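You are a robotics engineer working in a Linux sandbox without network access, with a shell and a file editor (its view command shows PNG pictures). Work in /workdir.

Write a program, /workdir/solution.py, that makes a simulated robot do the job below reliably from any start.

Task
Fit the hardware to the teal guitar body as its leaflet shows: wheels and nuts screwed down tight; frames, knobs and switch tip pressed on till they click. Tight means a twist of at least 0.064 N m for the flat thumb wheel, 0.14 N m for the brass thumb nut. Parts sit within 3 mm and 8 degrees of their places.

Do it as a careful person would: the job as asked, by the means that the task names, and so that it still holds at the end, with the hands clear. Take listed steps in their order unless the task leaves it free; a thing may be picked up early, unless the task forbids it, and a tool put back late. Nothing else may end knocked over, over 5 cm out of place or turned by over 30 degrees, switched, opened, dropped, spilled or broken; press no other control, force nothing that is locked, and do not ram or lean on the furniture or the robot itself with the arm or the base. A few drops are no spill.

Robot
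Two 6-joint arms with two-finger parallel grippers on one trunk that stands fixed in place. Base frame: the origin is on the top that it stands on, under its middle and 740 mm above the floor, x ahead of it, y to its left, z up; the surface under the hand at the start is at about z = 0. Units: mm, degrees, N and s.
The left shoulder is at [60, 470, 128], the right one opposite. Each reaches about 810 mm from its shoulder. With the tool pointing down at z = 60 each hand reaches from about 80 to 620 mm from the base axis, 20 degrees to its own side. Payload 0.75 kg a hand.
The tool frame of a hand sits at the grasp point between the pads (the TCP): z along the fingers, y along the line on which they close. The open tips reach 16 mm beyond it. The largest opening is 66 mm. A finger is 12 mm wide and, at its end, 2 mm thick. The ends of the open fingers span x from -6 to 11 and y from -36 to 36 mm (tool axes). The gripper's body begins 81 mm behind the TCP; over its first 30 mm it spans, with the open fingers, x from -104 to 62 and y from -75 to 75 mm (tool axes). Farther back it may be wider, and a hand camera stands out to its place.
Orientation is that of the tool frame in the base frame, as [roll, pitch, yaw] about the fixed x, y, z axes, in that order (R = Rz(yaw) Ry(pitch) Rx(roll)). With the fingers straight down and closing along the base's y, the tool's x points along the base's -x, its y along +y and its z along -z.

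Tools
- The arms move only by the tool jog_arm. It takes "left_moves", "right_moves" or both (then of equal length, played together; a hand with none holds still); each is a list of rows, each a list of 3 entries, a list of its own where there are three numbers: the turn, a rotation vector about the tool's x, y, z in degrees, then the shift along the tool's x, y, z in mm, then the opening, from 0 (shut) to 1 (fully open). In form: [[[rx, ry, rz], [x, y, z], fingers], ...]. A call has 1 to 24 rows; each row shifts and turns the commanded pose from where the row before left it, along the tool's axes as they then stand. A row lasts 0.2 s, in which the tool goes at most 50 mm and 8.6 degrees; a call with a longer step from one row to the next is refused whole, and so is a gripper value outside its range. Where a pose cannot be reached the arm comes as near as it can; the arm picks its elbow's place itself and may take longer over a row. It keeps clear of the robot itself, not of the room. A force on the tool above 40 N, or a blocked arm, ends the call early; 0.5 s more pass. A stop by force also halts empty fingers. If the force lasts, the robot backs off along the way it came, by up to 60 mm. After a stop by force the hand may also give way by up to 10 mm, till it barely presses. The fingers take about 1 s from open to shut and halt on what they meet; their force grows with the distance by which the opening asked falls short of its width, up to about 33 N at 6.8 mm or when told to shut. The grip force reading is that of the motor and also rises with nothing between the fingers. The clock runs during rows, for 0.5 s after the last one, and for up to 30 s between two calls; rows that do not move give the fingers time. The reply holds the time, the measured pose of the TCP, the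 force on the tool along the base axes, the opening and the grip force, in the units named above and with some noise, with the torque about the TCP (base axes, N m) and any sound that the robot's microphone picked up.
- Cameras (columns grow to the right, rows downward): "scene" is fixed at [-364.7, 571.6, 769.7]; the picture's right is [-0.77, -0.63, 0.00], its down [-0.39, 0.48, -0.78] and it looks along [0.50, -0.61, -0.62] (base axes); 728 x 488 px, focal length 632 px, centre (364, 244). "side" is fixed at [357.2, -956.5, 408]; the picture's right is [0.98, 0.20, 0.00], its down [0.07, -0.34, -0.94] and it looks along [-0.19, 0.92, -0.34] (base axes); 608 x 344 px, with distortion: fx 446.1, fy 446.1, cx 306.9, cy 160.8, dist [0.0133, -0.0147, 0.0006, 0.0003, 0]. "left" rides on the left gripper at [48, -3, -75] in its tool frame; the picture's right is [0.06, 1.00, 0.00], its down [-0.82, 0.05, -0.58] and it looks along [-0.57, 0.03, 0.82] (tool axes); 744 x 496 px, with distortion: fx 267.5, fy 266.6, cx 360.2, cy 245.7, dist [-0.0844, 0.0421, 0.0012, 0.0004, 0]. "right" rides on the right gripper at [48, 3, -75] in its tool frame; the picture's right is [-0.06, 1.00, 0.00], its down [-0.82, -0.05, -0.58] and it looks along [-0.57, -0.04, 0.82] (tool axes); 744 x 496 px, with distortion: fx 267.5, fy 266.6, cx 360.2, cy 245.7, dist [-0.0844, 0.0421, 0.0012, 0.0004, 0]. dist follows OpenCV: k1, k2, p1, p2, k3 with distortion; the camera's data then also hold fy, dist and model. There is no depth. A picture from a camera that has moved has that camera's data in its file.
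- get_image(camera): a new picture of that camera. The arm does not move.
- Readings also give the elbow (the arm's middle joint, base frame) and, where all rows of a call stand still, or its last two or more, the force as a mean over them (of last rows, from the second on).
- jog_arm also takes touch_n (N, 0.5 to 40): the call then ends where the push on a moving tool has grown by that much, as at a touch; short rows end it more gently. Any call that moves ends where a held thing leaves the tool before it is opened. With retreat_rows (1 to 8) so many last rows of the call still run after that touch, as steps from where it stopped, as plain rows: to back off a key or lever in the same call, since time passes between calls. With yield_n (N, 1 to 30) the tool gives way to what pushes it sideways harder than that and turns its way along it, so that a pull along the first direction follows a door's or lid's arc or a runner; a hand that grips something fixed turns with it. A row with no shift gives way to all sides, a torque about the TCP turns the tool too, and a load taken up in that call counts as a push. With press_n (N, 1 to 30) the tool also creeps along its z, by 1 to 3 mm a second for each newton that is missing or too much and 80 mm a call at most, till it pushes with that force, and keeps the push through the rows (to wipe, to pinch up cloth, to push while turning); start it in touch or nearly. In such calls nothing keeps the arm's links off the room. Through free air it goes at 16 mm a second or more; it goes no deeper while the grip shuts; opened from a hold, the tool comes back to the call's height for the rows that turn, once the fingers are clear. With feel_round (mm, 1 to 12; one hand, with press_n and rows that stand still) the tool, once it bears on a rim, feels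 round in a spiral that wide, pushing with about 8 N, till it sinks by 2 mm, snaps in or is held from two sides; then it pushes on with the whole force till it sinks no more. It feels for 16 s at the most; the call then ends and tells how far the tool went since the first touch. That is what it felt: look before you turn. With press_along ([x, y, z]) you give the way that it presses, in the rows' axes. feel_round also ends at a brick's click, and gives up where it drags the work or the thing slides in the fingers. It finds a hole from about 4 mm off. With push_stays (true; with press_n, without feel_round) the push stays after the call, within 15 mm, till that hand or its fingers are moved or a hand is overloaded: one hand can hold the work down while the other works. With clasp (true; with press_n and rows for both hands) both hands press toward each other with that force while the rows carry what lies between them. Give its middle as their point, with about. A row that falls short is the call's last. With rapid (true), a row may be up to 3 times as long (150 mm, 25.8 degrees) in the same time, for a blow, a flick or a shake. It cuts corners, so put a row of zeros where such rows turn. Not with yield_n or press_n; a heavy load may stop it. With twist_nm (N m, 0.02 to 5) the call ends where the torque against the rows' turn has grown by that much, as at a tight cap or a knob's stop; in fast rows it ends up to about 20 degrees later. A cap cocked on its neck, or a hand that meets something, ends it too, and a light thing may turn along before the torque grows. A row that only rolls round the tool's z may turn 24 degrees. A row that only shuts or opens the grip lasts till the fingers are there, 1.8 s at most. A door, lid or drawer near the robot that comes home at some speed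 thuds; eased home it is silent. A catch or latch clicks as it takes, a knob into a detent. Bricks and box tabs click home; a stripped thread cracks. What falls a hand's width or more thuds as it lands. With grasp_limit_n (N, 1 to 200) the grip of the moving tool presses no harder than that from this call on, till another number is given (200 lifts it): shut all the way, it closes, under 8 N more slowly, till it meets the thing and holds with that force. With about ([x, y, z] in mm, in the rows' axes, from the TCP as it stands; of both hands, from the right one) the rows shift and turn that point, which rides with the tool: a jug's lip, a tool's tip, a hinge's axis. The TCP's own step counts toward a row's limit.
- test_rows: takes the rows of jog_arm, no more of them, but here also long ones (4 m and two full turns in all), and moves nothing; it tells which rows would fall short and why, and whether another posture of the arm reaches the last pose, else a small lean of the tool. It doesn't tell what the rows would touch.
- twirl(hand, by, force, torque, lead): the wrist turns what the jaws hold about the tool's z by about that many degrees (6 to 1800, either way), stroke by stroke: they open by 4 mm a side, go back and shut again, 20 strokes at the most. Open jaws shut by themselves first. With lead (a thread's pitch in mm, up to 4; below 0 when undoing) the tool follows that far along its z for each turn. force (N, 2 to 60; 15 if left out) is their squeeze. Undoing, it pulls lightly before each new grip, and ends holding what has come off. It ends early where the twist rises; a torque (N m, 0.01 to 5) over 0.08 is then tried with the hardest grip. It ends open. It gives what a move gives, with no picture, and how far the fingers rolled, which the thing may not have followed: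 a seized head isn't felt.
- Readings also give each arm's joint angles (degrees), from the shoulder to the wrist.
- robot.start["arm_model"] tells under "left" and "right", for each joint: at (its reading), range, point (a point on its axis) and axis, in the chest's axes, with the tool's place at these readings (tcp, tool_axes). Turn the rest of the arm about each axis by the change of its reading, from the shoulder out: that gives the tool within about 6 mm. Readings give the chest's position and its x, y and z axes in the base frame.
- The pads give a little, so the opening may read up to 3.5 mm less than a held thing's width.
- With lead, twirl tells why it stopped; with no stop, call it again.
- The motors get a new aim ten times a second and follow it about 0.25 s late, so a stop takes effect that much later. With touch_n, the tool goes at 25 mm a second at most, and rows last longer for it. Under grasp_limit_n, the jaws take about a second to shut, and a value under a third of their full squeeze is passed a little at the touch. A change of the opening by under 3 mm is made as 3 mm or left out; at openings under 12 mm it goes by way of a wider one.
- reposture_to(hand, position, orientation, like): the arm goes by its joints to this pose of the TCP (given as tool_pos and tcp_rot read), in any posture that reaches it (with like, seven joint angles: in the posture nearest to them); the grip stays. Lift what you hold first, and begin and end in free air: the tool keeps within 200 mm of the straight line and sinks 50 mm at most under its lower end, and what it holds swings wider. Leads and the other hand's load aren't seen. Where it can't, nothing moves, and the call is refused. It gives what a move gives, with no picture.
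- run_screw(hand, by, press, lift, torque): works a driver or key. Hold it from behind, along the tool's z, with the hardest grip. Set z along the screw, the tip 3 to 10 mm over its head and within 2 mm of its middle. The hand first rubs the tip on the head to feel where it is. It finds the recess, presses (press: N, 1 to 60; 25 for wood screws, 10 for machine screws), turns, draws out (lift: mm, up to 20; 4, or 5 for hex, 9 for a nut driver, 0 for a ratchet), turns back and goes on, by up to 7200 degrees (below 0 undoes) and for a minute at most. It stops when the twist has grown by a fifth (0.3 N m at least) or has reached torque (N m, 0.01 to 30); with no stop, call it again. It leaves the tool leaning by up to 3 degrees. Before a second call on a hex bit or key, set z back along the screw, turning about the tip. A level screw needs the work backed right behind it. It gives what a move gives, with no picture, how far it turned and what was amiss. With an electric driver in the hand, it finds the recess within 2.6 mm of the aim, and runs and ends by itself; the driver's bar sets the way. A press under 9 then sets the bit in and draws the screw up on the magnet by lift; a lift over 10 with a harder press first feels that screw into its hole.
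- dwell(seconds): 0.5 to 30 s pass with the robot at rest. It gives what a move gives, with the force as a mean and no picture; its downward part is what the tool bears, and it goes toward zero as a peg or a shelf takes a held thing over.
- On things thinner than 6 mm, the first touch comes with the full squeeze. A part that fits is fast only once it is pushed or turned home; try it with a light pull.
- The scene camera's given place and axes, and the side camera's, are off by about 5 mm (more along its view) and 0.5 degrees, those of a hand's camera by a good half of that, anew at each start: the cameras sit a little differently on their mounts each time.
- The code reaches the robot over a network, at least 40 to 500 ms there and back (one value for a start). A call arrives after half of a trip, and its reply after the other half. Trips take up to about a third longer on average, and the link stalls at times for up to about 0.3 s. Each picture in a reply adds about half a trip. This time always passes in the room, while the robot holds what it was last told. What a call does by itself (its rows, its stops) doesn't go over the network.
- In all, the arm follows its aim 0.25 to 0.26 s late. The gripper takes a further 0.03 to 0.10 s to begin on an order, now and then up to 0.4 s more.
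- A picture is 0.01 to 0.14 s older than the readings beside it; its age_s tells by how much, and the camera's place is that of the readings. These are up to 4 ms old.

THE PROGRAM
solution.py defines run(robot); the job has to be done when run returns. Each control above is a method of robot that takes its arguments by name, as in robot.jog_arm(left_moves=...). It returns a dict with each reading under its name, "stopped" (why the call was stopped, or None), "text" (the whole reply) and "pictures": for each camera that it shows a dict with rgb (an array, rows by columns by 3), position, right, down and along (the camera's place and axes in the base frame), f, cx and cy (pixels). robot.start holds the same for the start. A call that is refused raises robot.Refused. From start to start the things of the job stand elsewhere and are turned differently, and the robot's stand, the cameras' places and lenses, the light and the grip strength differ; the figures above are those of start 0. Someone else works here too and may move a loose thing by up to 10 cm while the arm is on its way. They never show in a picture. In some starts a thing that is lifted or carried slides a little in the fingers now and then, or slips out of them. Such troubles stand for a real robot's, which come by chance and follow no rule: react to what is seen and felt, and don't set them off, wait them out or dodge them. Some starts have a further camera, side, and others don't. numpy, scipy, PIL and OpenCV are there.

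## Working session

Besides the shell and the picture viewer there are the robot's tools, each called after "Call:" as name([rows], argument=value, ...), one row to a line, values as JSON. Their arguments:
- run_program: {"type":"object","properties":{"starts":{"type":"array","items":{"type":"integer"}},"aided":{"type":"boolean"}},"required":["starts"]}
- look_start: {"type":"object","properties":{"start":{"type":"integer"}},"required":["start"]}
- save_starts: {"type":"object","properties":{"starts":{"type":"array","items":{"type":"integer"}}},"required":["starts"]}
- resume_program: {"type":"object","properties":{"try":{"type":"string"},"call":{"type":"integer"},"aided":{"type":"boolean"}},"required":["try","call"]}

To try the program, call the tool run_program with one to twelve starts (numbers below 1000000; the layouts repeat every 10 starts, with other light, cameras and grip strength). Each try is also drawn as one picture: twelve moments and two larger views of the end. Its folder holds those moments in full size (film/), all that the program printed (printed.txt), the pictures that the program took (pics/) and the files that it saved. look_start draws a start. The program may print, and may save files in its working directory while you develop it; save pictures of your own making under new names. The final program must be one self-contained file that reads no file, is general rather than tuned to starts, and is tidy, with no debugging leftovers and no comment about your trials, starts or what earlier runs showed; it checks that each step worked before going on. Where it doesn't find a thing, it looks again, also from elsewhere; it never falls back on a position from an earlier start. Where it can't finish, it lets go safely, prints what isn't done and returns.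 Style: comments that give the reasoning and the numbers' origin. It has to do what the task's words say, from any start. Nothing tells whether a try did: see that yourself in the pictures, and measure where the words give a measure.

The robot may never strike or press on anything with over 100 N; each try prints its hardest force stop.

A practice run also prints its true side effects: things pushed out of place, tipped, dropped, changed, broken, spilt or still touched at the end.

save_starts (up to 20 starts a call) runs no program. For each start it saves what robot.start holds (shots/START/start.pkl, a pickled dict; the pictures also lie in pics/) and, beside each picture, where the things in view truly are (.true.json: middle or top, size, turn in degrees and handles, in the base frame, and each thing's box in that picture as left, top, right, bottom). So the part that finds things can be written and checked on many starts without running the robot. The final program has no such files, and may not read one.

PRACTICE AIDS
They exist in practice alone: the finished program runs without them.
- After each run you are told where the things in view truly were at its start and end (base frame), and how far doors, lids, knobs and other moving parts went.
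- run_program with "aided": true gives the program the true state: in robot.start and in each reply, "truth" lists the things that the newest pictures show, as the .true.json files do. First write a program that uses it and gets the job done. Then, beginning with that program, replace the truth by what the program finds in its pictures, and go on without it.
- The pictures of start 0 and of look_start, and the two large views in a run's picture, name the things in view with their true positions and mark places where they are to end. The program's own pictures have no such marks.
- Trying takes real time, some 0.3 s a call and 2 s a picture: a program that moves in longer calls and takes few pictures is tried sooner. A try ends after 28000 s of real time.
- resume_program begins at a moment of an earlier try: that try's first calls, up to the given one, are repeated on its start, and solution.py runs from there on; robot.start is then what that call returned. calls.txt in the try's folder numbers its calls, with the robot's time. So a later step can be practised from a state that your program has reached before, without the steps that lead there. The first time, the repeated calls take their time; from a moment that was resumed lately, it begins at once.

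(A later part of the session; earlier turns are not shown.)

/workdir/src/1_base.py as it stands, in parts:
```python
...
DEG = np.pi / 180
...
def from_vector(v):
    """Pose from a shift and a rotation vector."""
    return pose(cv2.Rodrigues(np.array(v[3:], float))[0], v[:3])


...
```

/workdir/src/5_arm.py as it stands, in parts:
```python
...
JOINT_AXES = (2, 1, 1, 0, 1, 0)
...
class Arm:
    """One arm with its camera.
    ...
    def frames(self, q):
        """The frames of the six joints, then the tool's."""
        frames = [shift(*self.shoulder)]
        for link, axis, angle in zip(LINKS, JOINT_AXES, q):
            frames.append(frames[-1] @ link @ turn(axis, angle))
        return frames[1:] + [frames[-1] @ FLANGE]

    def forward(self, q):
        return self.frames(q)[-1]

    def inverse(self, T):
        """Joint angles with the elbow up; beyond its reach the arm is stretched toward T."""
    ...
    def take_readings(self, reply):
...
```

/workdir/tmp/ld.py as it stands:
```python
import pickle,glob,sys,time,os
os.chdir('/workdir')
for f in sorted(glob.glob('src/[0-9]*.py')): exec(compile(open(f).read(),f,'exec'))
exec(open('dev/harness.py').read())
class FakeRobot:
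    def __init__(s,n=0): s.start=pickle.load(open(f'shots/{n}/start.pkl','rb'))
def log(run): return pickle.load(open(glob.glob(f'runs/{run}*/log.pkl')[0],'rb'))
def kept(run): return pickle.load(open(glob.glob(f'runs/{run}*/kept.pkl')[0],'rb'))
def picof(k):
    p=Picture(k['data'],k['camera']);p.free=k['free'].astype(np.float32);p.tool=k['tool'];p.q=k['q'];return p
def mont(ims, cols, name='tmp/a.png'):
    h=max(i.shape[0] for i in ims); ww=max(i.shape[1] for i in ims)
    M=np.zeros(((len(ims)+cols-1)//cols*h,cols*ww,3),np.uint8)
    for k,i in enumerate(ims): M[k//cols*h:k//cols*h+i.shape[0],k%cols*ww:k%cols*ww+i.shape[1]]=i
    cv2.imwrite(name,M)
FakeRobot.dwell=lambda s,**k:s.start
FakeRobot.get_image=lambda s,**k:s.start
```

```bash
cd /workdir && cat > tmp/n.sh <<'E'
cat /workdir/runs/$1*/notes.txt | sed 's/  */ /g; s/\.0\([],| )]\)/\1/g' | cut -c1-${2:-200}
E
chmod +x tmp/n.sh; tmp/n.sh 016 | grep -v "find\|lifted\|at grasp\|right [0-4]\|body\|in hand" | tail -150
```

```text
[32] hover (-0.27 -1.24 2.62|-0.25 -0.12 -0.09) w 16.8 F [0.4 1. 2.2]
[33] < press_n=5 feel_round=3 the right went: [-1.1, 0.3, -15.7] | row 10: sank [cmd=meas]
[33] feel (-0.34 0.20 -15.74|-0.28 0.07 0.15) w 16.8 F [0.04 0.16 5.9 ]
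[33] [303, -104, 52] yaw -59 tilt 0 z [49, 55]
[34] in [-0.86 -0.54 0.68] J6 8 w 16.8 tw 0.07 [303, -104, 52] yaw -59 tilt 0 z [49, 55]
[37] shut [-0.66 -0.13 0.67] J6 -160 w 17.7 tw -0.01 [303, -104, 52] yaw -59 tilt 0 z [49, 55]
[38] roll [-0.25 -0.04 0.07] J6 160 w 17.7 tw 0.11 [303, -104, 51] yaw -19 tilt 0 z [48, 54]
[41] shut [-0.85 -0.25 0.18] J6 -159 w 17.4 tw -0.11 [303, -104, 51] yaw -19 tilt 0 z [48, 54]
[42] roll [-0.15 -0.44 -0.23] J6 160 w 17.1 tw 0.10 [303, -104, 50] yaw 17 tilt 0 z [47, 53]
[45] shut [-0.85 -0.35 0.08] J6 -159 w 16.8 tw -0.06 [303, -104, 50] yaw 17 tilt 0 z [47, 53]
[46] roll [-0.16 -0.63 -0.32] J6 160 w 16.5 tw 0.09 [303, -104, 49] yaw 56 tilt 0 z [46, 53]
[49] shut [-0.75 -0.34 -0.52] J6 -160 w 16.5 tw -0.08 [303, -104, 49] yaw 60 tilt 0 z [46, 53]
[50] < twist_nm=0.1 row 8: twist [cmd=meas]
[50] roll [-0.02 -5.96 -0.5 ] J6 -32 w 14.5 tw -0.09 [303, -104, 49] yaw -53 tilt 0 z [46, 52]
[51] < twist_nm=0.16 row 10: the held thing left the tool [cmd=meas]
[51] slow [ 0.38 -9.75 -0.79] J6 -16 w 0 tw 0.04 [304, -102, 49] yaw -43 tilt 0 z [46, 52]
[52] open [ -0.23 -10.65 -0.66] J6 -16 w 27 tw -0.01 [304, -102, 49] yaw -43 tilt 0 z [46, 52]
[54] left [ -1.68 -12.34 35.26] J6 -16 w 27 tw -0.05 [304, -102, 49] yaw -43 tilt 0 z [46, 52]
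[61] ease 0.9854402421104976
[62] closed (0.07 0.46 -0.39|0.16 -0.10 -0.17) w 16.5 F [0.21 0.54 3.79]
[69] ease 0.9350408834454469
[69] hover (0.27 0.01 2.11|0.02 0.10 0.00) w 16.5 F [1. 1.4 2.8]
[70] < press_n=5 feel_round=3 the right went: [-2, -7.5, -19.4] | row 10: sank [cmd=meas]
[70] feel (-6.00 -3.47 -20.54|0.09 -0.31 -0.11) w 16.5 F [0.49 0.81 6.94]
[70] [372, -114, 49] yaw -62 tilt 3 z [45, 52]
[71] in [-1.58 -7.3 -3.54] J6 -0 w 16.5 tw 0.01 [372, -115, 49] yaw -62 tilt 3 z [45, 52]
[73] back [ 0.52 -7.99 -3.68] J6 -160 w 27 tw -0.11 [386, -110, 47] yaw -10 tilt 17 z [41, 54]
[77] shut [-0.3 0.2 -4.03] J6 -159 w 11.6 tw 0.10 [392, -99, 51] yaw -5 tilt 90 z [38, 63]
[78] roll [-0.4 0.2 -5.61] J6 160 w 11.6 tw 0.26 [397, -115, 45] yaw 51 tilt 0 z [42, 48]
[80] back [-2.59 1.17 -5.99] J6 -159 w 26.4 tw -0.13 [400, -115, 45] yaw 50 tilt 0 z [42, 48]
[84] shut [-0.3 -0.29 -5.4 ] J6 -160 w 11.6 tw 0.01 [399, -117, 45] yaw 52 tilt 0 z [42, 48]
[85] < twist_nm=0.1 row 5: twist [cmd=meas]
[85] roll [ 0.1 -1.68 -6.3 ] J6 -82 w 11.6 tw -0.09 [399, -117, 45] yaw 52 tilt 0 z [42, 48]
[86] < twist_nm=0.16 row 3: twist [cmd=meas]
[86] slow [ 0.1 -1.78 -6.3 ] J6 -79 w 11.6 tw -0.06 [399, -117, 45] yaw 52 tilt 0 z [42, 48]
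[89] shut [-0.9 -0.79 -6.1 ] J6 -160 w 11.6 tw -0.04 [403, -116, 45] yaw 49 tilt 0 z [42, 48]
[109] [0.13 0.06 0.25 0.22 0.18 0.13 0.06 0.25 0.21 0.18 0.14 0.05 0.22 0.26 0.21 0.18 0.17 0.13 0.11 0.13]
[109] forced [-0.15 -9.2 -6.27] J6 -41 w 0.3 tw 0.13 [403, -115, 45] yaw 50 tilt 0 z [42, 48]
[110] < row 5: the held thing left the tool [cmd=meas]
[110] forced [-9.57 3.7 -6.14] J6 65 w 0 tw 0.04 [405, -113, 45] yaw 50 tilt 0 z [42, 48]
[111] open [-9.57 3.7 -6.14] J6 65 w 27 tw 0.01 [405, -113, 45] yaw 50 tilt 0 z [42, 48]
[113] left [-9.2 4.58 35.05] J6 65 w 27 tw -0.01 [405, -113, 45] yaw 50 tilt 0 z [42, 48]
[120] ease 0.6651362718129334
[121] closed (-0.36 0.83 0.09|-0.12 -0.47 -0.31) w 18.3 F [-0.52 0.3 2.92]
[129] ease 0.9969722635603392
[129] hover (-0.59 0.28 3.69|0.24 -0.22 0.15) w 18.3 F [0.7 1.4 0.9]
[130] < press_n=5 feel_round=3 the right went: [0.3, -1.1, -0.8]
[130] feel (0.65 0.73 -22.35|-0.14 0.72 1.07) w 18.3 F [-0.02 0.03 6.29]
[130] [343, -149, 51] yaw 91 tilt 0 z [45, 57]
[134] [344, -157, 50] yaw 102 tilt 2 z [42, 58]
[141] ease 0.911285437986323
[142] closed (-0.78 -2.31 -0.51|0.30 -0.04 -0.11) w 13 F [ 0.1 -1.6 9.19]
[150] ease 0.45757439424384083
[150] hover (-0.55 0.14 3.00|-0.06 0.28 -0.39) w 13 F [0.4 1.2 1.2]
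[151] < press_n=5 feel_round=3 the right went: [-0.8, 0.6, -6.7] | row 10: sank [cmd=meas]
[151] feel (-1.58 0.34 -8.26|0.36 0.46 -0.24) w 13 F [0.34 2.26 6.4 ]
[151] [342, -102, 67] yaw 89 tilt 8 z [53, 80]
[155] [342, -102, 66] yaw 89 tilt 9 z [52, 80]
[162] ease 1.3779304130165873
[163] closed (0.25 -1.17 0.25|0.23 0.27 0.01) w 16.5 F [ 0.25 -0.57 3.6 ]
[172] ease 0.9068706779655713
[172] hover (0.33 -0.06 2.13|0.09 -0.28 -0.13) w 16.8 F [1.1 0.7 1.9]
[173] < press_n=5 feel_round=3 the right went: [-0.6, -0.1, -2.7]
[173] feel (-0.43 0.45 -2.43|-0.33 0.23 -0.15) w 16.5 F [ 0.07 -0.9 7.32]
[173] [302, -149, 69] yaw -154 tilt 0 z [63, 75]
[174] in [-1.65 -0.57 16.59] J6 5 w 16.5 tw -0.02 [302, -149, 69] yaw -154 tilt 0 z [63, 75]
[176] back [-1.92 2.63 11.93] J6 -160 w 26.7 tw -0.05 [302, -149, 69] yaw -154 tilt 0 z [63, 75]
[179] shut [-0.44 0.72 15.06] J6 -161 w 17.7 tw 0.07 [302, -149, 69] yaw -154 tilt 0 z [63, 75]
[180] roll [-0.43 0.71 14.36] J6 159 w 17.4 tw 0.11 [302, -149, 68] yaw -116 tilt 0 z [62, 74]
[182] back [ 0.06 -0.57 13.19] J6 -160 w 25.5 tw -0.03 [302, -149, 68] yaw -116 tilt 0 z [62, 74]
[185] shut [-0.55 0.74 16.55] J6 -160 w 17.4 tw -0.03 [302, -149, 68] yaw -116 tilt 0 z [62, 74]
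[186] roll [-0.13 0.82 15.43] J6 160 w 16.8 tw 0.06 [302, -149, 67] yaw -79 tilt 0 z [61, 73]
[188] back [-1.92 -1.08 11.99] J6 -160 w 25.8 tw -0.05 [302, -149, 67] yaw -80 tilt 0 z [61, 73]
[191] shut [-0.62 0.49 15.71] J6 -160 w 16.5 tw -0.04 [302, -149, 67] yaw -79 tilt 0 z [61, 73]
[192] roll [-0.53 0.11 14.94] J6 160 w 16.5 tw 0.11 [302, -149, 66] yaw -38 tilt 0 z [60, 72]
[195] shut [-1.23 -0.08 13.57] J6 -160 w 16.8 tw -0.03 [302, -149, 66] yaw -35 tilt 0 z [60, 72]
[196] roll [-0.62 -0.19 12.66] J6 160 w 16.8 tw 0.10 [302, -149, 65] yaw 6 tilt 0 z [59, 71]
[199] shut [-1.43 -0.18 12.4 ] J6 -160 w 16.8 tw -0.04 [302, -149, 65] yaw 10 tilt 0 z [59, 71]
[200] roll [-0.82 -0.98 11.69] J6 160 w 16.8 tw 0.06 [301, -149, 65] yaw 52 tilt 0 z [59, 71]
[202] back [-0.02 -1.67 11.49] J6 -160 w 25.8 tw -0.05 [301, -149, 65] yaw 54 tilt 0 z [59, 71]
[205] shut [-1. 0.1 11.64] J6 -160 w 16.5 tw 0.03 [301, -149, 65] yaw 55 tilt 0 z [59, 71]
[206] roll [-0.5 0.01 10.75] J6 160 w 16.5 tw 0.11 [301, -149, 64] yaw 97 tilt 0 z [58, 70]
[208] back [-1.49 -1.2 9.26] J6 -159 w 26.7 tw -0.07 [301, -149, 64] yaw 97 tilt 0 z [58, 70]
[212] shut [-0.7 0.29 12.62] J6 -159 w 16.5 tw -0.05 [301, -149, 64] yaw 99 tilt 0 z [58, 70]
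[213] < twist_nm=0.1 row 12: twist [cmd=meas]
[213] roll [-0.98 1.15 11.79] J6 100 w 16.8 tw -0.25 [301, -149, 63] yaw -157 tilt 0 z [57, 69]
[216] shut [-0.88 0.15 11.91] J6 -160 w 17.4 tw -0.12 [301, -149, 63] yaw -157 tilt 0 z [57, 69]
[217] < twist_nm=0.24 row 4: twist [cmd=meas]
[217] slow [-0.68 0.35 11.9 ] J6 -156 w 17.7 tw -0.20 [301, -149, 63] yaw -157 tilt 0 z [57, 69]
[218] open [-0.27 0.64 11.98] J6 -156 w 26.7 tw -0.13 [301, -149, 63] yaw -157 tilt 0 z [57, 69]
[220] left [-0.56 1.27 53.54] J6 -157 w 26.7 tw -0.05 [301, -149, 63] yaw -157 tilt 0 z [57, 69]
[229] ease 1.3167239203793708
[230] closed (-0.11 1.03 1.21|-0.01 -0.04 -0.00) w 17.7 F [ 1.64 -0.19 3.39]
[237] ease 1.4481441744999308
[237] hover (0.54 -0.59 4.24|0.08 -0.22 0.27) w 17.7 F [4.7 5.8 0. ]
[238] < press_n=5 feel_round=3 the right went: [0.6, 3.6, -3] | row 10: sank [cmd=meas]
[238] feel (3.95 0.64 -1.78|-0.59 -0.38 -0.68) w 17.7 F [-0.91 -1.35 6.96]
[238] [383, -149, 69] yaw -137 tilt 0 z [63, 75]
[239] in [ 1.94 3.61 16.13] J6 -2 w 17.7 tw 0.01 [383, -149, 69] yaw -137 tilt 0 z [63, 75]
[241] back [ 2.14 4.01 16.13] J6 -160 w 25.8 tw -0.07 [383, -149, 69] yaw -137 tilt 0 z [63, 75]
[243] shut [-1.61 2.15 16.5 ] J6 -160 w 16.8 tw -0.00 [383, -149, 69] yaw -134 tilt 0 z [63, 75]
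[244] roll [-1.44 -1.58 15.51] J6 160 w 16.8 tw 0.09 [381, -151, 68] yaw -92 tilt 0 z [62, 74]
[246] back [ 0.18 -1.18 13.95] J6 -160 w 25.8 tw -0.04 [381, -151, 68] yaw -69 tilt 0 z [62, 74]
[249] shut [-0.91 1.64 16.39] J6 -159 w 17.7 tw 0.02 [381, -151, 68] yaw -68 tilt 0 z [62, 74]
[250] roll [-0.6 1.24 15.6 ] J6 161 w 17.7 tw 0.09 [381, -151, 67] yaw -28 tilt 0 z [61, 73]
[252] back [-1.2 1.25 13.64] J6 -159 w 25.8 tw -0.08 [381, -151, 67] yaw -28 tilt 0 z [61, 73]
[255] shut [-0.22 1.99 14.28] J6 -160 w 17.7 tw -0.04 [381, -151, 67] yaw -27 tilt 0 z [61, 73]
[256] roll [ 0.28 1.8 13.69] J6 160 w 17.7 tw 0.12 [381, -151, 66] yaw 12 tilt 0 z [60, 72]
[258] back [-0.11 -1.09 11.9 ] J6 -159 w 25.8 tw -0.11 [381, -151, 66] yaw 12 tilt 0 z [60, 72]
[261] shut [-1.79 1.34 13.92] J6 -159 w 17.4 tw 0.07 [381, -151, 66] yaw 12 tilt 0 z [60, 72]
[262] roll [-0.39 1.63 13.19] J6 161 w 16.5 tw 0.08 [381, -151, 65] yaw 44 tilt 0 z [59, 71]
[264] back [-1.9 -0.13 11.79] J6 -159 w 26.7 tw -0.04 [381, -151, 65] yaw 44 tilt 0 z [59, 71]
[267] shut [-1.61 0.99 13.96] J6 -160 w 16.8 tw -0.09 [381, -151, 65] yaw 47 tilt 0 z [59, 71]
[268] roll [-0.91 0.29 13.26] J6 160 w 16.8 tw 0.07 [381, -151, 65] yaw 88 tilt 0 z [59, 71]
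[270] back [-1.61 -0.99 11.6 ] J6 -160 w 25.8 tw -0.06 [381, -151, 65] yaw 88 tilt 0 z [59, 71]
[273] shut [-2.11 0.88 14.15] J6 -160 w 16.8 tw -0.01 [381, -151, 65] yaw 91 tilt 0 z [59, 71]
[274] roll [-1.01 -0.29 13.26] J6 160 w 16.8 tw 0.06 [381, -151, 64] yaw 133 tilt 0 z [58, 70]
[276] back [-0.71 -2.16 11.01] J6 -160 w 25.8 tw -0.06 [381, -151, 64] yaw -146 tilt 0 z [58, 70]
[280] shut [-0.31 1.79 14.13] J6 -159 w 17.4 tw 0.00 [381, -151, 64] yaw -142 tilt 0 z [58, 70]
[281] roll [ 0.4 2.3 13.32] J6 160 w 16.8 tw 0.11 [381, -151, 63] yaw -94 tilt 0 z [57, 69]
[283] back [ 0.4 -0.98 10.27] J6 -159 w 26.7 tw -0.09 [381, -151, 63] yaw -94 tilt 0 z [57, 69]
[286] shut [-1.59 1.26 12.15] J6 -158 w 16.8 tw 0.02 [381, -151, 63] yaw -90 tilt 0 z [57, 69]
[287] < twist_nm=0.1 row 4: twist [cmd=meas]
[287] roll [-1.98 3.23 12.12] J6 -98 w 16.8 tw -0.27 [381, -151, 63] yaw -149 tilt 0 z [57, 69]
[288] < twist_nm=0.24 row 6: twist [cmd=meas]
[288] slow [-1.77 3.41 12.2 ] J6 -89 w 16.8 tw -0.13 [381, -151, 63] yaw -154 tilt 0 z [57, 69]
[291] shut [ 0.03 2.03 11.88] J6 -160 w 18 tw -0.09 [381, -151, 63] yaw -154 tilt 0 z [57, 69]
[311] [ 0.18 0.16 -0. 0.21 0.47 0.46 0.37 0.32 0.21 0.13 0.19 0.28 0.37 0.53 0.04 0.09 0.26 0.14 0.13 0.18]
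[311] forced [-0.23 -9.34 11.94] J6 -41 w 6.7 tw 0.18 [381, -151, 63] yaw -165 tilt 0 z [57, 69]
[312] < row 3: the held thing left the tool [cmd=meas]
[312] forced [-5.43 -6.21 12.59] J6 19 w 0 tw -0.00 [384, -149, 63] yaw -164 tilt 0 z [57, 69]
[313] open [ 0.91 -18.12 13.06] J6 19 w 25.8 tw 0.02 [384, -149, 63] yaw -164 tilt 0 z [57, 69]
[315] left [-5.56 -7.39 54.55] J6 19 w 27 tw -0.01 [384, -149, 63] yaw -164 tilt 0 z [57, 69]
[322] ease 0.7405060544767755
[323] closed (0.47 -0.27 0.07|-0.10 0.07 0.24) w 23.2 F [0.96 1.28 4.9 ]
[330] ease 0.5534706205947588
[330] hover (-0.07 0.32 3.45|0.05 0.10 -0.15) w 23.2 F [1.2 0.8 2.8]
[331] < press_n=5 feel_round=3 the right went: [1.9, -0.2, -8.7] | row 10: sank [cmd=meas]
[331] feel (1.41 -1.10 -9.24|0.54 -0.82 0.09) w 23.2 F [0.47 1.32 6.92]
[331] [236, -141, 53] yaw -22 tilt 1 z [45, 62]
[333] press (2.54 -1.18 -9.68|0.63 -1.22 -0.02) w 23.2 F [-1.52 -3.38 11.91]
[333] [237, -140, 53] yaw -22 tilt 0 z [45, 61]
[334] press (2.61 -1.25 -9.78|0.63 -1.23 -0.02) w 23.2 F [-2.98 -5.63 17.57]
[334] [237, -140, 53] yaw -22 tilt 0 z [45, 61]
[335] < press_n=22 heard: snap
[335] press (2.35 -1.38 -10.80|0.62 -1.33 -0.03) w 23.2 F [-4.56 -7.94 23.19]
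[335] [236, -140, 52] yaw -22 tilt 1 z [44, 60]
[336] press (3.77 -1.15 -12.94|0.71 -1.83 -0.04) w 22.3 F [ -5.55 -11.19 28.53]
[336] [236, -140, 52] yaw -20 tilt 1 z [44, 60]
[340] real 418 cpu 4
```

```bash
cd /workdir && tmp/n.sh 016 | grep "body\|in hand\|find" | sed -n 7,40p; mkdir -p tmp/sel; cat > tmp/show.py <<'E'
import sys,glob,cv2,numpy as np
run=glob.glob(f'/workdir/runs/{sys.argv[1]}*')[0]
rs=[[int(x) for x in (a.split('-')*2)[:2]] for a in sys.argv[2:]] or [(0,9999)]
fs=[f for f in sorted(glob.glob(run+'/c_*.*')) if any(lo<=int(f.split('c_')[-1][:4])<=hi for lo,hi in rs)][:30]
ims=[cv2.imread(f) for f in fs];cols=3 if len(ims)<=6 else 4 if len(ims)<=12 else 5
h=max(i.shape[0] for i in ims);w=max(i.shape[1] for i in ims);M=np.zeros(((len(ims)+cols-1)//cols*h,cols*w,3),np.uint8)
for k,i in enumerate(ims): M[k//cols*h:k//cols*h+i.shape[0],k%cols*w:k%cols*w+i.shape[1]]=i
cv2.imwrite('/workdir/tmp/a.png',M)
E
python3 tmp/show.py 016 62-72 114-156 235-239
```

```text
[56] find (384.7 -313.7 11.7|-0 -0 20) 0.3 69
[58] find (384.5 -315.1 11.4|-0 -0 20) 0.31 70
[66] in hand (0.37 0.20 0.09|-0.02 -0.04 0.00) 0.49 43
[66] body (1.60 0.56 0.07|-0.09 -0.04 -0.06) 0.85 266 part rel (-1.54 -1.14 18.13|-0.18 0.25 0.06)
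[68] in hand (0.46 0.34 0.08|-0.05 0.11 0.00) 0.37 43
[68] body (-0.10 0.05 0.44|-0.02 -0.05 0.00) 0.83 251 part rel (-0.02 -0.40 11.91|-0.01 0.02 0.02)
[115] find (239.2 -292.4 -0.9|-0.3 0.1 -36.3) 0.87 147
[117] find (239.2 -292.7 -1|0 0.1 -36.5) 0.92 146
[125] in hand (-0.57 0.05 -0.24|1.06 -0.13 0.17) 0.93 121
[125] body (-3.00 1.29 0.44|0.07 -0.07 0.20) 0.87 204 part rel (2.04 -2.53 18.51|0.58 -0.39 -0.07)
[127] in hand (-0.56 0.05 -0.24|1.12 -0.05 0.20) 0.93 121
[127] body (0.18 0.14 -0.27|-0.00 0.04 -0.02) 0.88 184 part rel (1.65 -1.26 9.42|-0.50 -0.13 -0.59)
[136] find (242.6 -441 -2.2|0.3 -0 -7.7) 0.95 123
[138] find (242.7 -441.5 -2.1|0.6 -0 -7.7) 0.78 127
[146] in hand (-0.51 0.30 -0.01|0.77 -0.09 1.21) 0.42 104
[146] body (-2.98 1.69 0.24|0.05 -0.11 0.19) 0.98 250 part rel (3.17 -2.02 15.14|0.45 -0.47 0.93)
[148] in hand (-0.72 0.32 -0.13|0.95 -0.16 1.07) 0.42 105
[148] body (-0.22 0.07 -0.06|-0.00 0.04 -0.01) 0.96 266 part rel (0.68 2.40 15.37|0.08 0.63 -0.67)
[157] find (510.5 -312.4 1.7|0 -0.1 20) 0.96 72
[159] find (509.9 -312.9 2.6|-0 -0.3 20) 0.93 74
[167] in hand (0.66 -1.42 -0.01|0.12 0.44 -0.00) 0.98 45
[167] body (1.01 -0.26 -1.28|0.15 -0.84 0.49) 0.52 265 part rel (-1.99 -3.61 17.09|-0.22 2.05 -0.77)
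[169] in hand (0.61 -1.36 -0.10|0.30 0.75 0.00) 0.98 45
[169] body (2.05 -0.20 1.36|-0.33 0.80 -0.35) 0.87 242 part rel (0.75 0.61 12.25|0.52 -0.88 0.42)
[223] find (375.1 -449.9 7|0 -0.1 20) 0.97 71
[225] find (374.9 -449.9 7.7|-0.1 -0.2 20) 0.92 73
[234] in hand (-0.43 0.89 0.21|-0.16 0.06 -0.00) 0.96 48
[234] body (-0.61 -0.02 -0.13|0.08 -0.99 -0.73) 0.43 238 part rel (0.99 0.21 18.93|-0.52 1.28 0.76)
[236] in hand (-0.42 0.89 0.16|-0.23 0.17 -0.00) 0.98 48
[236] body (-0.39 -0.30 -0.11|0.05 -0.08 -0.42) 0.49 221 part rel (-0.11 0.69 8.76|0.22 0.47 0.41)
[317] find (163.8 -267 -0.9|-0 0 20) 0.71 115
[319] find (164 -267.4 -0.2|0.2 0 20) 0.69 118
[327] in hand (0.20 -0.25 -0.25|-0.24 -0.36 -0.00) 0.84 75
[327] body (0.84 0.77 0.96|-0.19 0.04 -0.13) 0.65 356 part rel (0.06 -1.96 17.85|-0.26 -0.24 0.38)
```

View /workdir/tmp/a.png

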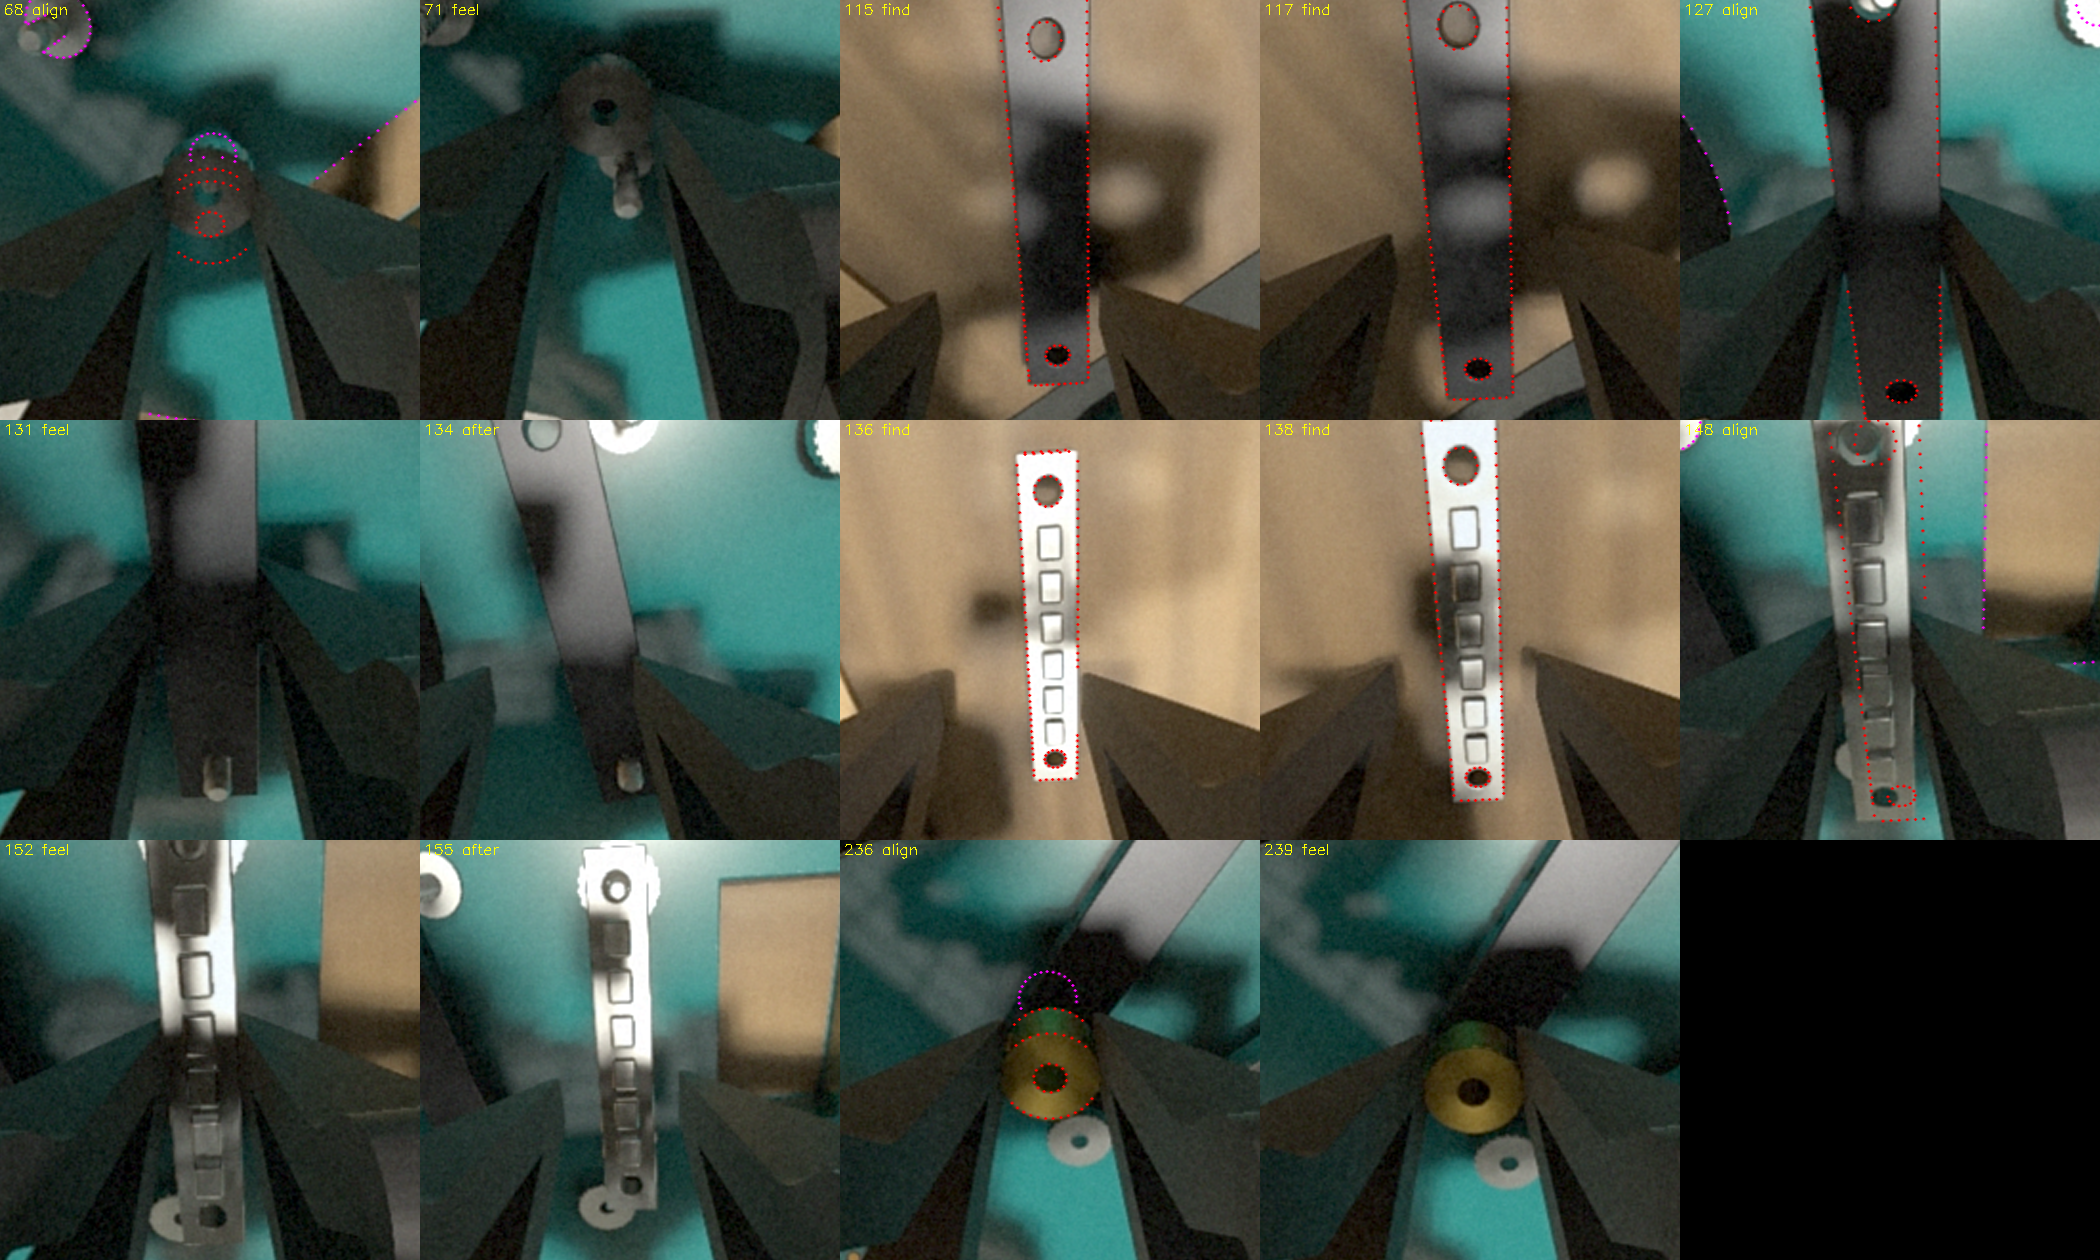

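```bash
cd /workdir && cat > tmp/reg.py <<'E'
exec(open('tmp/ld.py').read())
for run,st,last in (('014',0,999),('015',8,32),('013',0,999)):
    A=Arm(FakeRobot(st),'right')
    cmd=None;D=[];TAU=[];Q=[];M=[]
    for n,name,k,r in log(run):
        if n>last: break
        if name=='dwell': A.take_readings(r)
        if name!='jog_arm' or 'right_moves' not in k: continue
        q0=A.q.copy();A.take_readings(r)
        if cmd is None: cmd=A.forward(q0)
        for a,b,c in k['right_moves']: cmd=cmd@from_vector(np.r_[b,np.array(a)*DEG])
        fr=np.array(A.frames(A.q));ax=fr[range(6),:3,JOINT_AXES]
        J=np.c_[np.cross(ax,fr[6,:3,3]-fr[:6,:3,3])/1000,ax]
        TAU.append(J@np.r_[A.force,r['right_moment']]);D.append((A.inverse(cmd)-A.q)/DEG);Q.append(A.q);M.append('right_mean force' in r)
    D,TAU,Q=map(np.array,(D,TAU,Q))
    print(run,len(D),np.mean(M))
    for j in range(6):
        dD,dT=np.diff(D[:,j]),np.diff(TAU[:,j]); ok=np.abs(np.diff(Q,axis=0)).max(1)<8*DEG
        b=dT[ok]@dD[ok]/(dT[ok]@dT[ok]);res=dD[ok]-b*dT[ok]
        print(j+1,'deg/Nm %.3f res %.3f sdD %.3f | tau mean %.2f  p5 %.2f p95 %.2f | lag p5 %.2f p95 %.2f'%(b,res.std(),dD[ok].std(),TAU[:,j].mean(),*np.percentile(TAU[:,j],[5,95]),*np.percentile(D[:,j],[5,95])))
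E
python3 tmp/reg.py
```

```text
014 280 0.0
1 deg/Nm -0.357 res 0.244 sdD 0.265 | tau mean 0.00  p5 -0.39 p95 0.39 | lag p5 -0.45 p95 0.34
2 deg/Nm -0.121 res 0.232 sdD 0.235 | tau mean -0.58  p5 -1.18 p95 0.65 | lag p5 -1.25 p95 0.39
3 deg/Nm -0.186 res 0.234 sdD 0.286 | tau mean -0.63  p5 -1.66 p95 1.45 | lag p5 -0.70 p95 0.56
4 deg/Nm -0.047 res 0.167 sdD 0.167 | tau mean 0.00  p5 -0.20 p95 0.23 | lag p5 -0.23 p95 0.74
5 deg/Nm -0.078 res 0.226 sdD 0.229 | tau mean -0.12  p5 -1.06 p95 0.85 | lag p5 -0.33 p95 0.85
6 deg/Nm -1.811 res 0.235 sdD 0.271 | tau mean 0.00  p5 -0.08 p95 0.08 | lag p5 -0.69 p95 0.34
015 18 0.4444444444444444
1 deg/Nm -0.123 res 0.174 sdD 0.178 | tau mean 0.01  p5 -0.35 p95 0.31 | lag p5 -0.25 p95 0.38
2 deg/Nm -0.451 res 0.299 sdD 0.478 | tau mean -0.44  p5 -1.19 p95 0.89 | lag p5 -1.10 p95 0.40
3 deg/Nm -0.432 res 0.231 sdD 0.384 | tau mean -0.68  p5 -1.90 p95 2.49 | lag p5 -0.39 p95 0.88
4 deg/Nm -0.774 res 0.210 sdD 0.266 | tau mean -0.01  p5 -0.31 p95 0.17 | lag p5 -0.13 p95 0.62
5 deg/Nm -0.021 res 0.253 sdD 0.254 | tau mean -0.21  p5 -1.32 p95 1.44 | lag p5 -0.72 p95 -0.00
6 deg/Nm -1.145 res 0.278 sdD 0.294 | tau mean 0.02  p5 -0.11 p95 0.11 | lag p5 -0.47 p95 0.50
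013 200 0.0
1 deg/Nm -0.101 res 0.166 sdD 0.168 | tau mean 0.08  p5 -0.25 p95 0.39 | lag p5 -0.37 p95 0.26
2 deg/Nm -0.118 res 0.159 sdD 0.165 | tau mean -0.83  p5 -1.28 p95 -0.31 | lag p5 -0.40 p95 0.48
3 deg/Nm -0.019 res 0.219 sdD 0.220 | tau mean -0.76  p5 -1.31 p95 0.10 | lag p5 0.16 p95 0.96
4 deg/Nm -0.190 res 0.121 sdD 0.124 | tau mean 0.09  p5 -0.15 p95 0.30 | lag p5 -0.34 p95 0.44
5 deg/Nm -0.126 res 0.237 sdD 0.241 | tau mean -0.07  p5 -0.52 p95 0.26 | lag p5 -0.74 p95 0.05
6 deg/Nm -1.933 res 0.218 sdD 0.249 | tau mean 0.03  p5 -0.08 p95 0.10 | lag p5 -0.70 p95 0.14
```

```bash
cd /workdir && cat > tmp/reg2.py <<'E'
exec(open('tmp/ld.py').read())
A=Arm(FakeRobot(0),'right')
cmd=None;C=[];TAU=[];Q=[]
for n,name,k,r in log('014'):
    if name=='dwell': A.take_readings(r)
    if name!='jog_arm' or 'right_moves' not in k: continue
    q0=A.q.copy();A.take_readings(r)
    if cmd is None: cmd=A.forward(q0)
    for a,b,c in k['right_moves']: cmd=cmd@from_vector(np.r_[b,np.array(a)*DEG])
    fr=np.array(A.frames(A.q));ax=fr[range(6),:3,JOINT_AXES]
    J=np.c_[np.cross(ax,fr[6,:3,3]-fr[:6,:3,3])/1000,ax]
    TAU.append(J@np.r_[A.force,r['right_moment']]);C.append(A.inverse(cmd)/DEG);Q.append(A.q/DEG)
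C,TAU,Q=map(np.array,(C,TAU,Q))
steps=1/np.linspace(1,12,4000)
for j in range(6):
    s=np.abs(np.exp(2j*np.pi*Q[:,j][None]/steps[:,None]).mean(1)); i=np.argsort(-s)[:3]; print(j+1,steps[i].round(4),s[i])
for i in range(200,222): print(i,np.c_[C[i]-Q[i],TAU[i]].T.round(2).tolist())
E
python3 tmp/reg2.py | sed 's/, / /g'
```

```text
1 [1.   1.   0.99] [0.58 0.57 0.53]
2 [1.   0.97 0.97] [0.24 0.21 0.21]
3 [0.88 0.88 0.88] [0.21 0.2  0.2 ]
4 [1.   1.   0.99] [0.5  0.5  0.49]
5 [0.96 0.96 0.96] [0.18 0.18 0.18]
6 [1.   0.97 0.98] [0.4  0.33 0.31]
200 [[-0.21 -0.09 0.14 0.57 0.49 -0.62] [0.2 -0.84 -0.71 0.18 -0.1 0.07]]
201 [[0.19 -0.26 -0.69 0.25 0.51 -0.34] [0.07 0.56 2.54 0.06 1.64 0.02]]
202 [[0.17 -0.77 -0.51 0.47 0.46 -0.29] [-0.04 0.87 1.53 0.05 0.83 0.0]]
203 [[-0.12 -1.2 -0.05 0.75 0.55 -0.2] [0.14 0.37 -0.17 0.02 -0.36 0.01]]
204 [[-0.41 -1.34 0.38 0.76 -0.01 -0.14] [0.12 -0.39 -1.26 -0.03 -0.77 -0.03]]
205 [[-0.52 -0.12 -0.06 0.46 0.7 -0.35] [0.01 -0.79 -1.15 -0.02 -0.28 0.01]]
206 [[-0.23 0.11 -1.08 0.13 0.94 -0.31] [-0.06 0.55 2.24 0.07 1.11 0.02]]
207 [[0.03 -0.12 -0.84 0.36 0.68 -0.42] [-0.21 0.54 2.08 -0.14 1.15 -0.09]]
208 [[0.01 -0.82 -0.12 0.52 0.61 -0.53] [-0.13 0.06 -0.72 -0.1 -0.57 0.04]]
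209 [[0.02 -1.13 0.06 0.02 0.46 -0.24] [-0.04 -0.06 -1.69 -0.03 -1.06 0.01]]
210 [[-0.3 0.1 -0.27 -0.07 0.76 -0.35] [0.21 -0.7 -0.89 0.21 -0.23 0.08]]
211 [[0.24 0.09 -0.84 -0.23 1.17 0.16] [-0.32 -0.11 0.41 -0.18 0.25 -0.01]]
212 [[0.24 0.01 -1.13 -0.3 0.99 0.09] [0.01 0.58 1.97 -0.06 0.91 -0.08]]
213 [[0.16 -0.18 -0.71 -0.18 0.51 -0.18] [-0.02 0.36 2.05 0.1 1.1 0.02]]
214 [[0.0 -0.34 0.03 -0.04 0.78 -0.28] [0.12 -0.28 -0.65 0.05 -0.28 0.01]]
215 [[0.15 -0.11 0.09 0.43 0.54 0.02] [0.05 -0.93 -0.7 -0.02 0.03 -0.06]]
216 [[-0.15 -0.68 -0.19 0.63 0.75 -0.37] [-0.09 -0.09 -0.83 -0.03 -0.46 0.04]]
217 [[-0.45 -1.2 -0.31 0.77 0.83 -0.5] [0.5 0.54 -0.51 0.15 -0.69 -0.04]]
218 [[-0.46 -1.37 -0.35 0.74 0.23 -0.48] [0.39 0.63 0.36 0.22 -0.0 0.06]]
219 [[-0.43 -1.36 -0.43 0.68 0.53 -0.48] [0.28 0.72 -0.21 0.11 -0.47 -0.04]]
220 [[-0.49 -0.11 -0.12 0.39 0.9 -0.42] [0.01 -0.41 -0.15 -0.05 0.14 -0.05]]
221 [[-0.29 -0.05 -0.61 0.46 1.04 -0.74] [-0.24 0.12 1.11 -0.02 0.61 0.06]]
```

```bash
cd /workdir && cat > tmp/raw.py <<'E'
exec(open('tmp/ld.py').read())
rs=[[int(x) for x in (a.split('-')*2)[:2]] for a in sys.argv[2:]]
for n,name,k,r in log(sys.argv[1]):
    if name in('get_image','test_rows') or not any(a<=n<=b for a,b in rs): continue
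    s='left' if 'left_moves' in k else 'right'; rows=k.get(s+'_moves',[])
    print(n,len(rows),np.sum([r_[1] for r_ in rows],0).round(1),np.sum([r_[0] for r_ in rows],0).round(1),{a:b for a,b in k.items() if 'moves' not in a},r[s+'_tool_pos'],r[s+'_tcp_rot'],r[s+'_width'],r[s+'_force'],'t',r['clock'])
E
python3 tmp/raw.py 016 129-133 150-154 172-176 330-338 | sed 's/, / /g'
```

```text
129 7 [1.9 0.5 0.7] [0.3 0.2 0.4] {} [344.6 -143.7 86.1] [179.7 1.8 -179.0] 18.3 [0.7 1.4 0.9] t 258.9
130 10 [0. 0. 0.] [0. 0. 0.] {'press_n': 5 'feel_round': 3} [345.1 -145.3 60.0] [178.8 1.4 -178.0] 18.3 [-2.7 4.4 3.9] t 277.9
132 2 [-0.  0.  0.] [-0.  0. -0.] {} [350.2 -151.1 59.6] [179.2 1.4 -178.9] 29.6 [0.3 4.4 2.1] t 280.0
133 6 [ -2.6   1.6 -45.6] [-0.3 -0.4  0.3] {} [352.0 -159.5 91.0] [-179.4 0.6 -179.4] 29.3 [-0.9 1.0 -3.9] t 282.1
150 7 [-3.4 -2.7  1.4] [-0.4  0.6  0.8] {} [344.3 -98.6 84.4] [179.4 1.2 179.3] 13.0 [0.4 1.2 1.2] t 309.1
151 10 [0. 0. 0.] [ 0. -0. -0.] {'press_n': 5 'feel_round': 3} [344.3 -97.6 73.2] [179.2 1.6 179.5] 13.0 [0.5 1.5 2.2] t 320.1
153 2 [ 0. -0.  0.] [-0.  0.  0.] {} [344.2 -97.5 73.2] [179.2 1.6 179.5] 24.1 [-0.8 0.0 0.5] t 322.2
154 6 [ -2.8   2.1 -46.4] [-0.6 -0.5  0.3] {} [343.7 -98.0 109.1] [179.9 1.2 179.5] 24.1 [-0.5 -0.3 -4.1] t 324.3
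172 7 [ 1.4 -0.2  1.7] [ 0.2 -0.1 -0.3] {} [299.5 -145.6 85.5] [-178.2 2.6 -129.3] 16.8 [1.1 0.7 1.9] t 351.5
173 10 [-0.  0.  0.] [ 0. -0. -0.] {'press_n': 5 'feel_round': 3} [298.6 -145.6 80.9] [-177.8 2.1 -129.3] 16.5 [-4.8 -8.8 7.9] t 369.2
175 2 [-0.  0.  0.] [-0.  0. -0.] {} [299.4 -143.4 77.8] [-178.0 2.3 -129.4] 26.7 [-0.8 -2.1 2.1] t 371.2
176 8 [0 0 0] [   0.     0.  -165.3] {} [298.3 -142.4 76.2] [178.7 -2.5 35.8] 26.7 [-0.3 -1.5 1.2] t 373.8
330 2 [-1.   0.7  8.7] [-0.   0.  -0.1] {} [231.9 -135.9 75.5] [-179.3 1.5 -129.8] 23.2 [1.2 0.8 2.8] t 736.7
331 10 [-0.  0.  0.] [ 0. -0. -0.] {'press_n': 5 'feel_round': 3} [233.8 -136.1 62.9] [-179.8 2.4 -129.5] 23.2 [-0.2 0.3 2.5] t 748.9
333 8 [0. 0. 0.] [ 0. -0.  0.] {'press_n': 10} [234.5 -135.4 62.5] [-179.9 2.8 -129.6] 23.2 [-1.0 -4.0 11.5] t 751.9
334 8 [ 0.  0. -0.] [-0. -0.  0.] {'press_n': 16} [234.6 -135.4 62.4] [-179.9 2.8 -129.6] 23.2 [-3.2 -5.2 16.1] t 754.4
335 8 [-0.  0.  0.] [-0.  0. -0.] {'press_n': 22} [234.5 -135.7 61.4] [-179.9 2.9 -129.6] 23.2 [-4.3 -8.4 24.9] t 756.8
336 8 [0. 0. 0.] [-0. -0.  0.] {'press_n': 28} [235.1 -134.6 59.3] [180.0 3.4 -129.6] 22.3 [-5.7 -11.0 32.7] t 759.3
337 3 [-0.  0.  0.] [0. 0. 0.] {} [234.9 -134.7 59.4] [180.0 3.4 -129.6] 36.5 [0.4 0.3 0.1] t 761.4
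338 6 [ -3.2  -0.4 -43. ] [ 0.  -0.5  0.3] {} [233.8 -137.8 74.5] [-179.5 1.7 -129.5] 36.5 [0.4 0.0 -3.6] t 763.5
```

```bash
cd /workdir
ls runs/003_start0/pics runs/004_start3/pics | head -60 | tr '\n' ' '; python3 - <<'E'
exec(open('/workdir/tmp/ld.py').read())
K=kept('009')
print([(i,k['tag'][:9]) for i,k in enumerate(K)])
E
```

```text
runs/003_start0/pics: 000_left.json 000_left.png 000_right.json 000_right.png 000_scene.json 000_scene.png 000_side.json 000_side.png 003_left.json 003_left.png 006_left.json 006_left.png 008_left.json 008_left.png 011_left.json 011_left.png 013_left.json 013_left.png 015_left.json 015_left.png 019_left.json 019_left.png 021_left.json 021_left.png 024_left.json 024_left.png 027_left.json 027_left.png 030_left.json 030_left.png 032_left.json 032_left.png 035_left.json 035_left.png 038_left.json 038_left.png 040_left.json 040_left.png 043_scene.json 043_scene.png  runs/004_start3/pics: 000_left.json 000_left.png 000_right.json 000_right.png 000_scene.json 000_scene.png 000_side.json 000_side.png 002_left.json 002_left.png 004_right.json 004_right.png 007_right.json 007_right.png 009_right.json 009_right.png 011_right.json [(0, 'body'), (1, 'body'), (2, 'body'), (3, 'body'), (4, 'body'), (5, 'body'), (6, 'body'), (7, 'body'), (8, 'body'), (9, 'body'), (10, 'flat thum'), (11, 'flat thum'), (12, 'flat thum'), (13, 'flat thum'), (14, 'flat thum'), (15, 'flat thum'), (16, 'brass thu'), (17, 'brass thu'), (18, 'brass thu'), (19, 'brass thu'), (20, 'brass thu'), (21, 'brass thu'), (22, 'gold guit'), (23, 'gold guit'), (24, 'gold guit'), (25, 'gold guit'), (26, 'gold guit'), (27, 'gold guit'), (28, 'black gui'), (29, 'black gui'), (30, 'black gui'), (31, 'black gui'), (32, 'silver br'), (33, 'silver br'), (34, 'silver br'), (35, 'silver br'),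 (36, 'tip'), (37, 'tip'), (38, 'tip'), (39, 'tip'), (40, 'tip'), (41, 'tip'), (42, 'black pic'), (43, 'black pic'), (44, 'black pic'), (45, 'black pic'), (46, 'black pic'), (47, 'black pic'), (48, 'black pic'), (49, 'cream pic'), (50, 'cream pic'), (51, 'cream pic'), (52, 'cream pic'), (53, 'black swi'), (54, 'black swi'), (55, 'black swi'), (56, 'black swi'), (57, 'white pic'), (58, 'white pic'), (59, 'white pic'), (60, 'white pic')]
```

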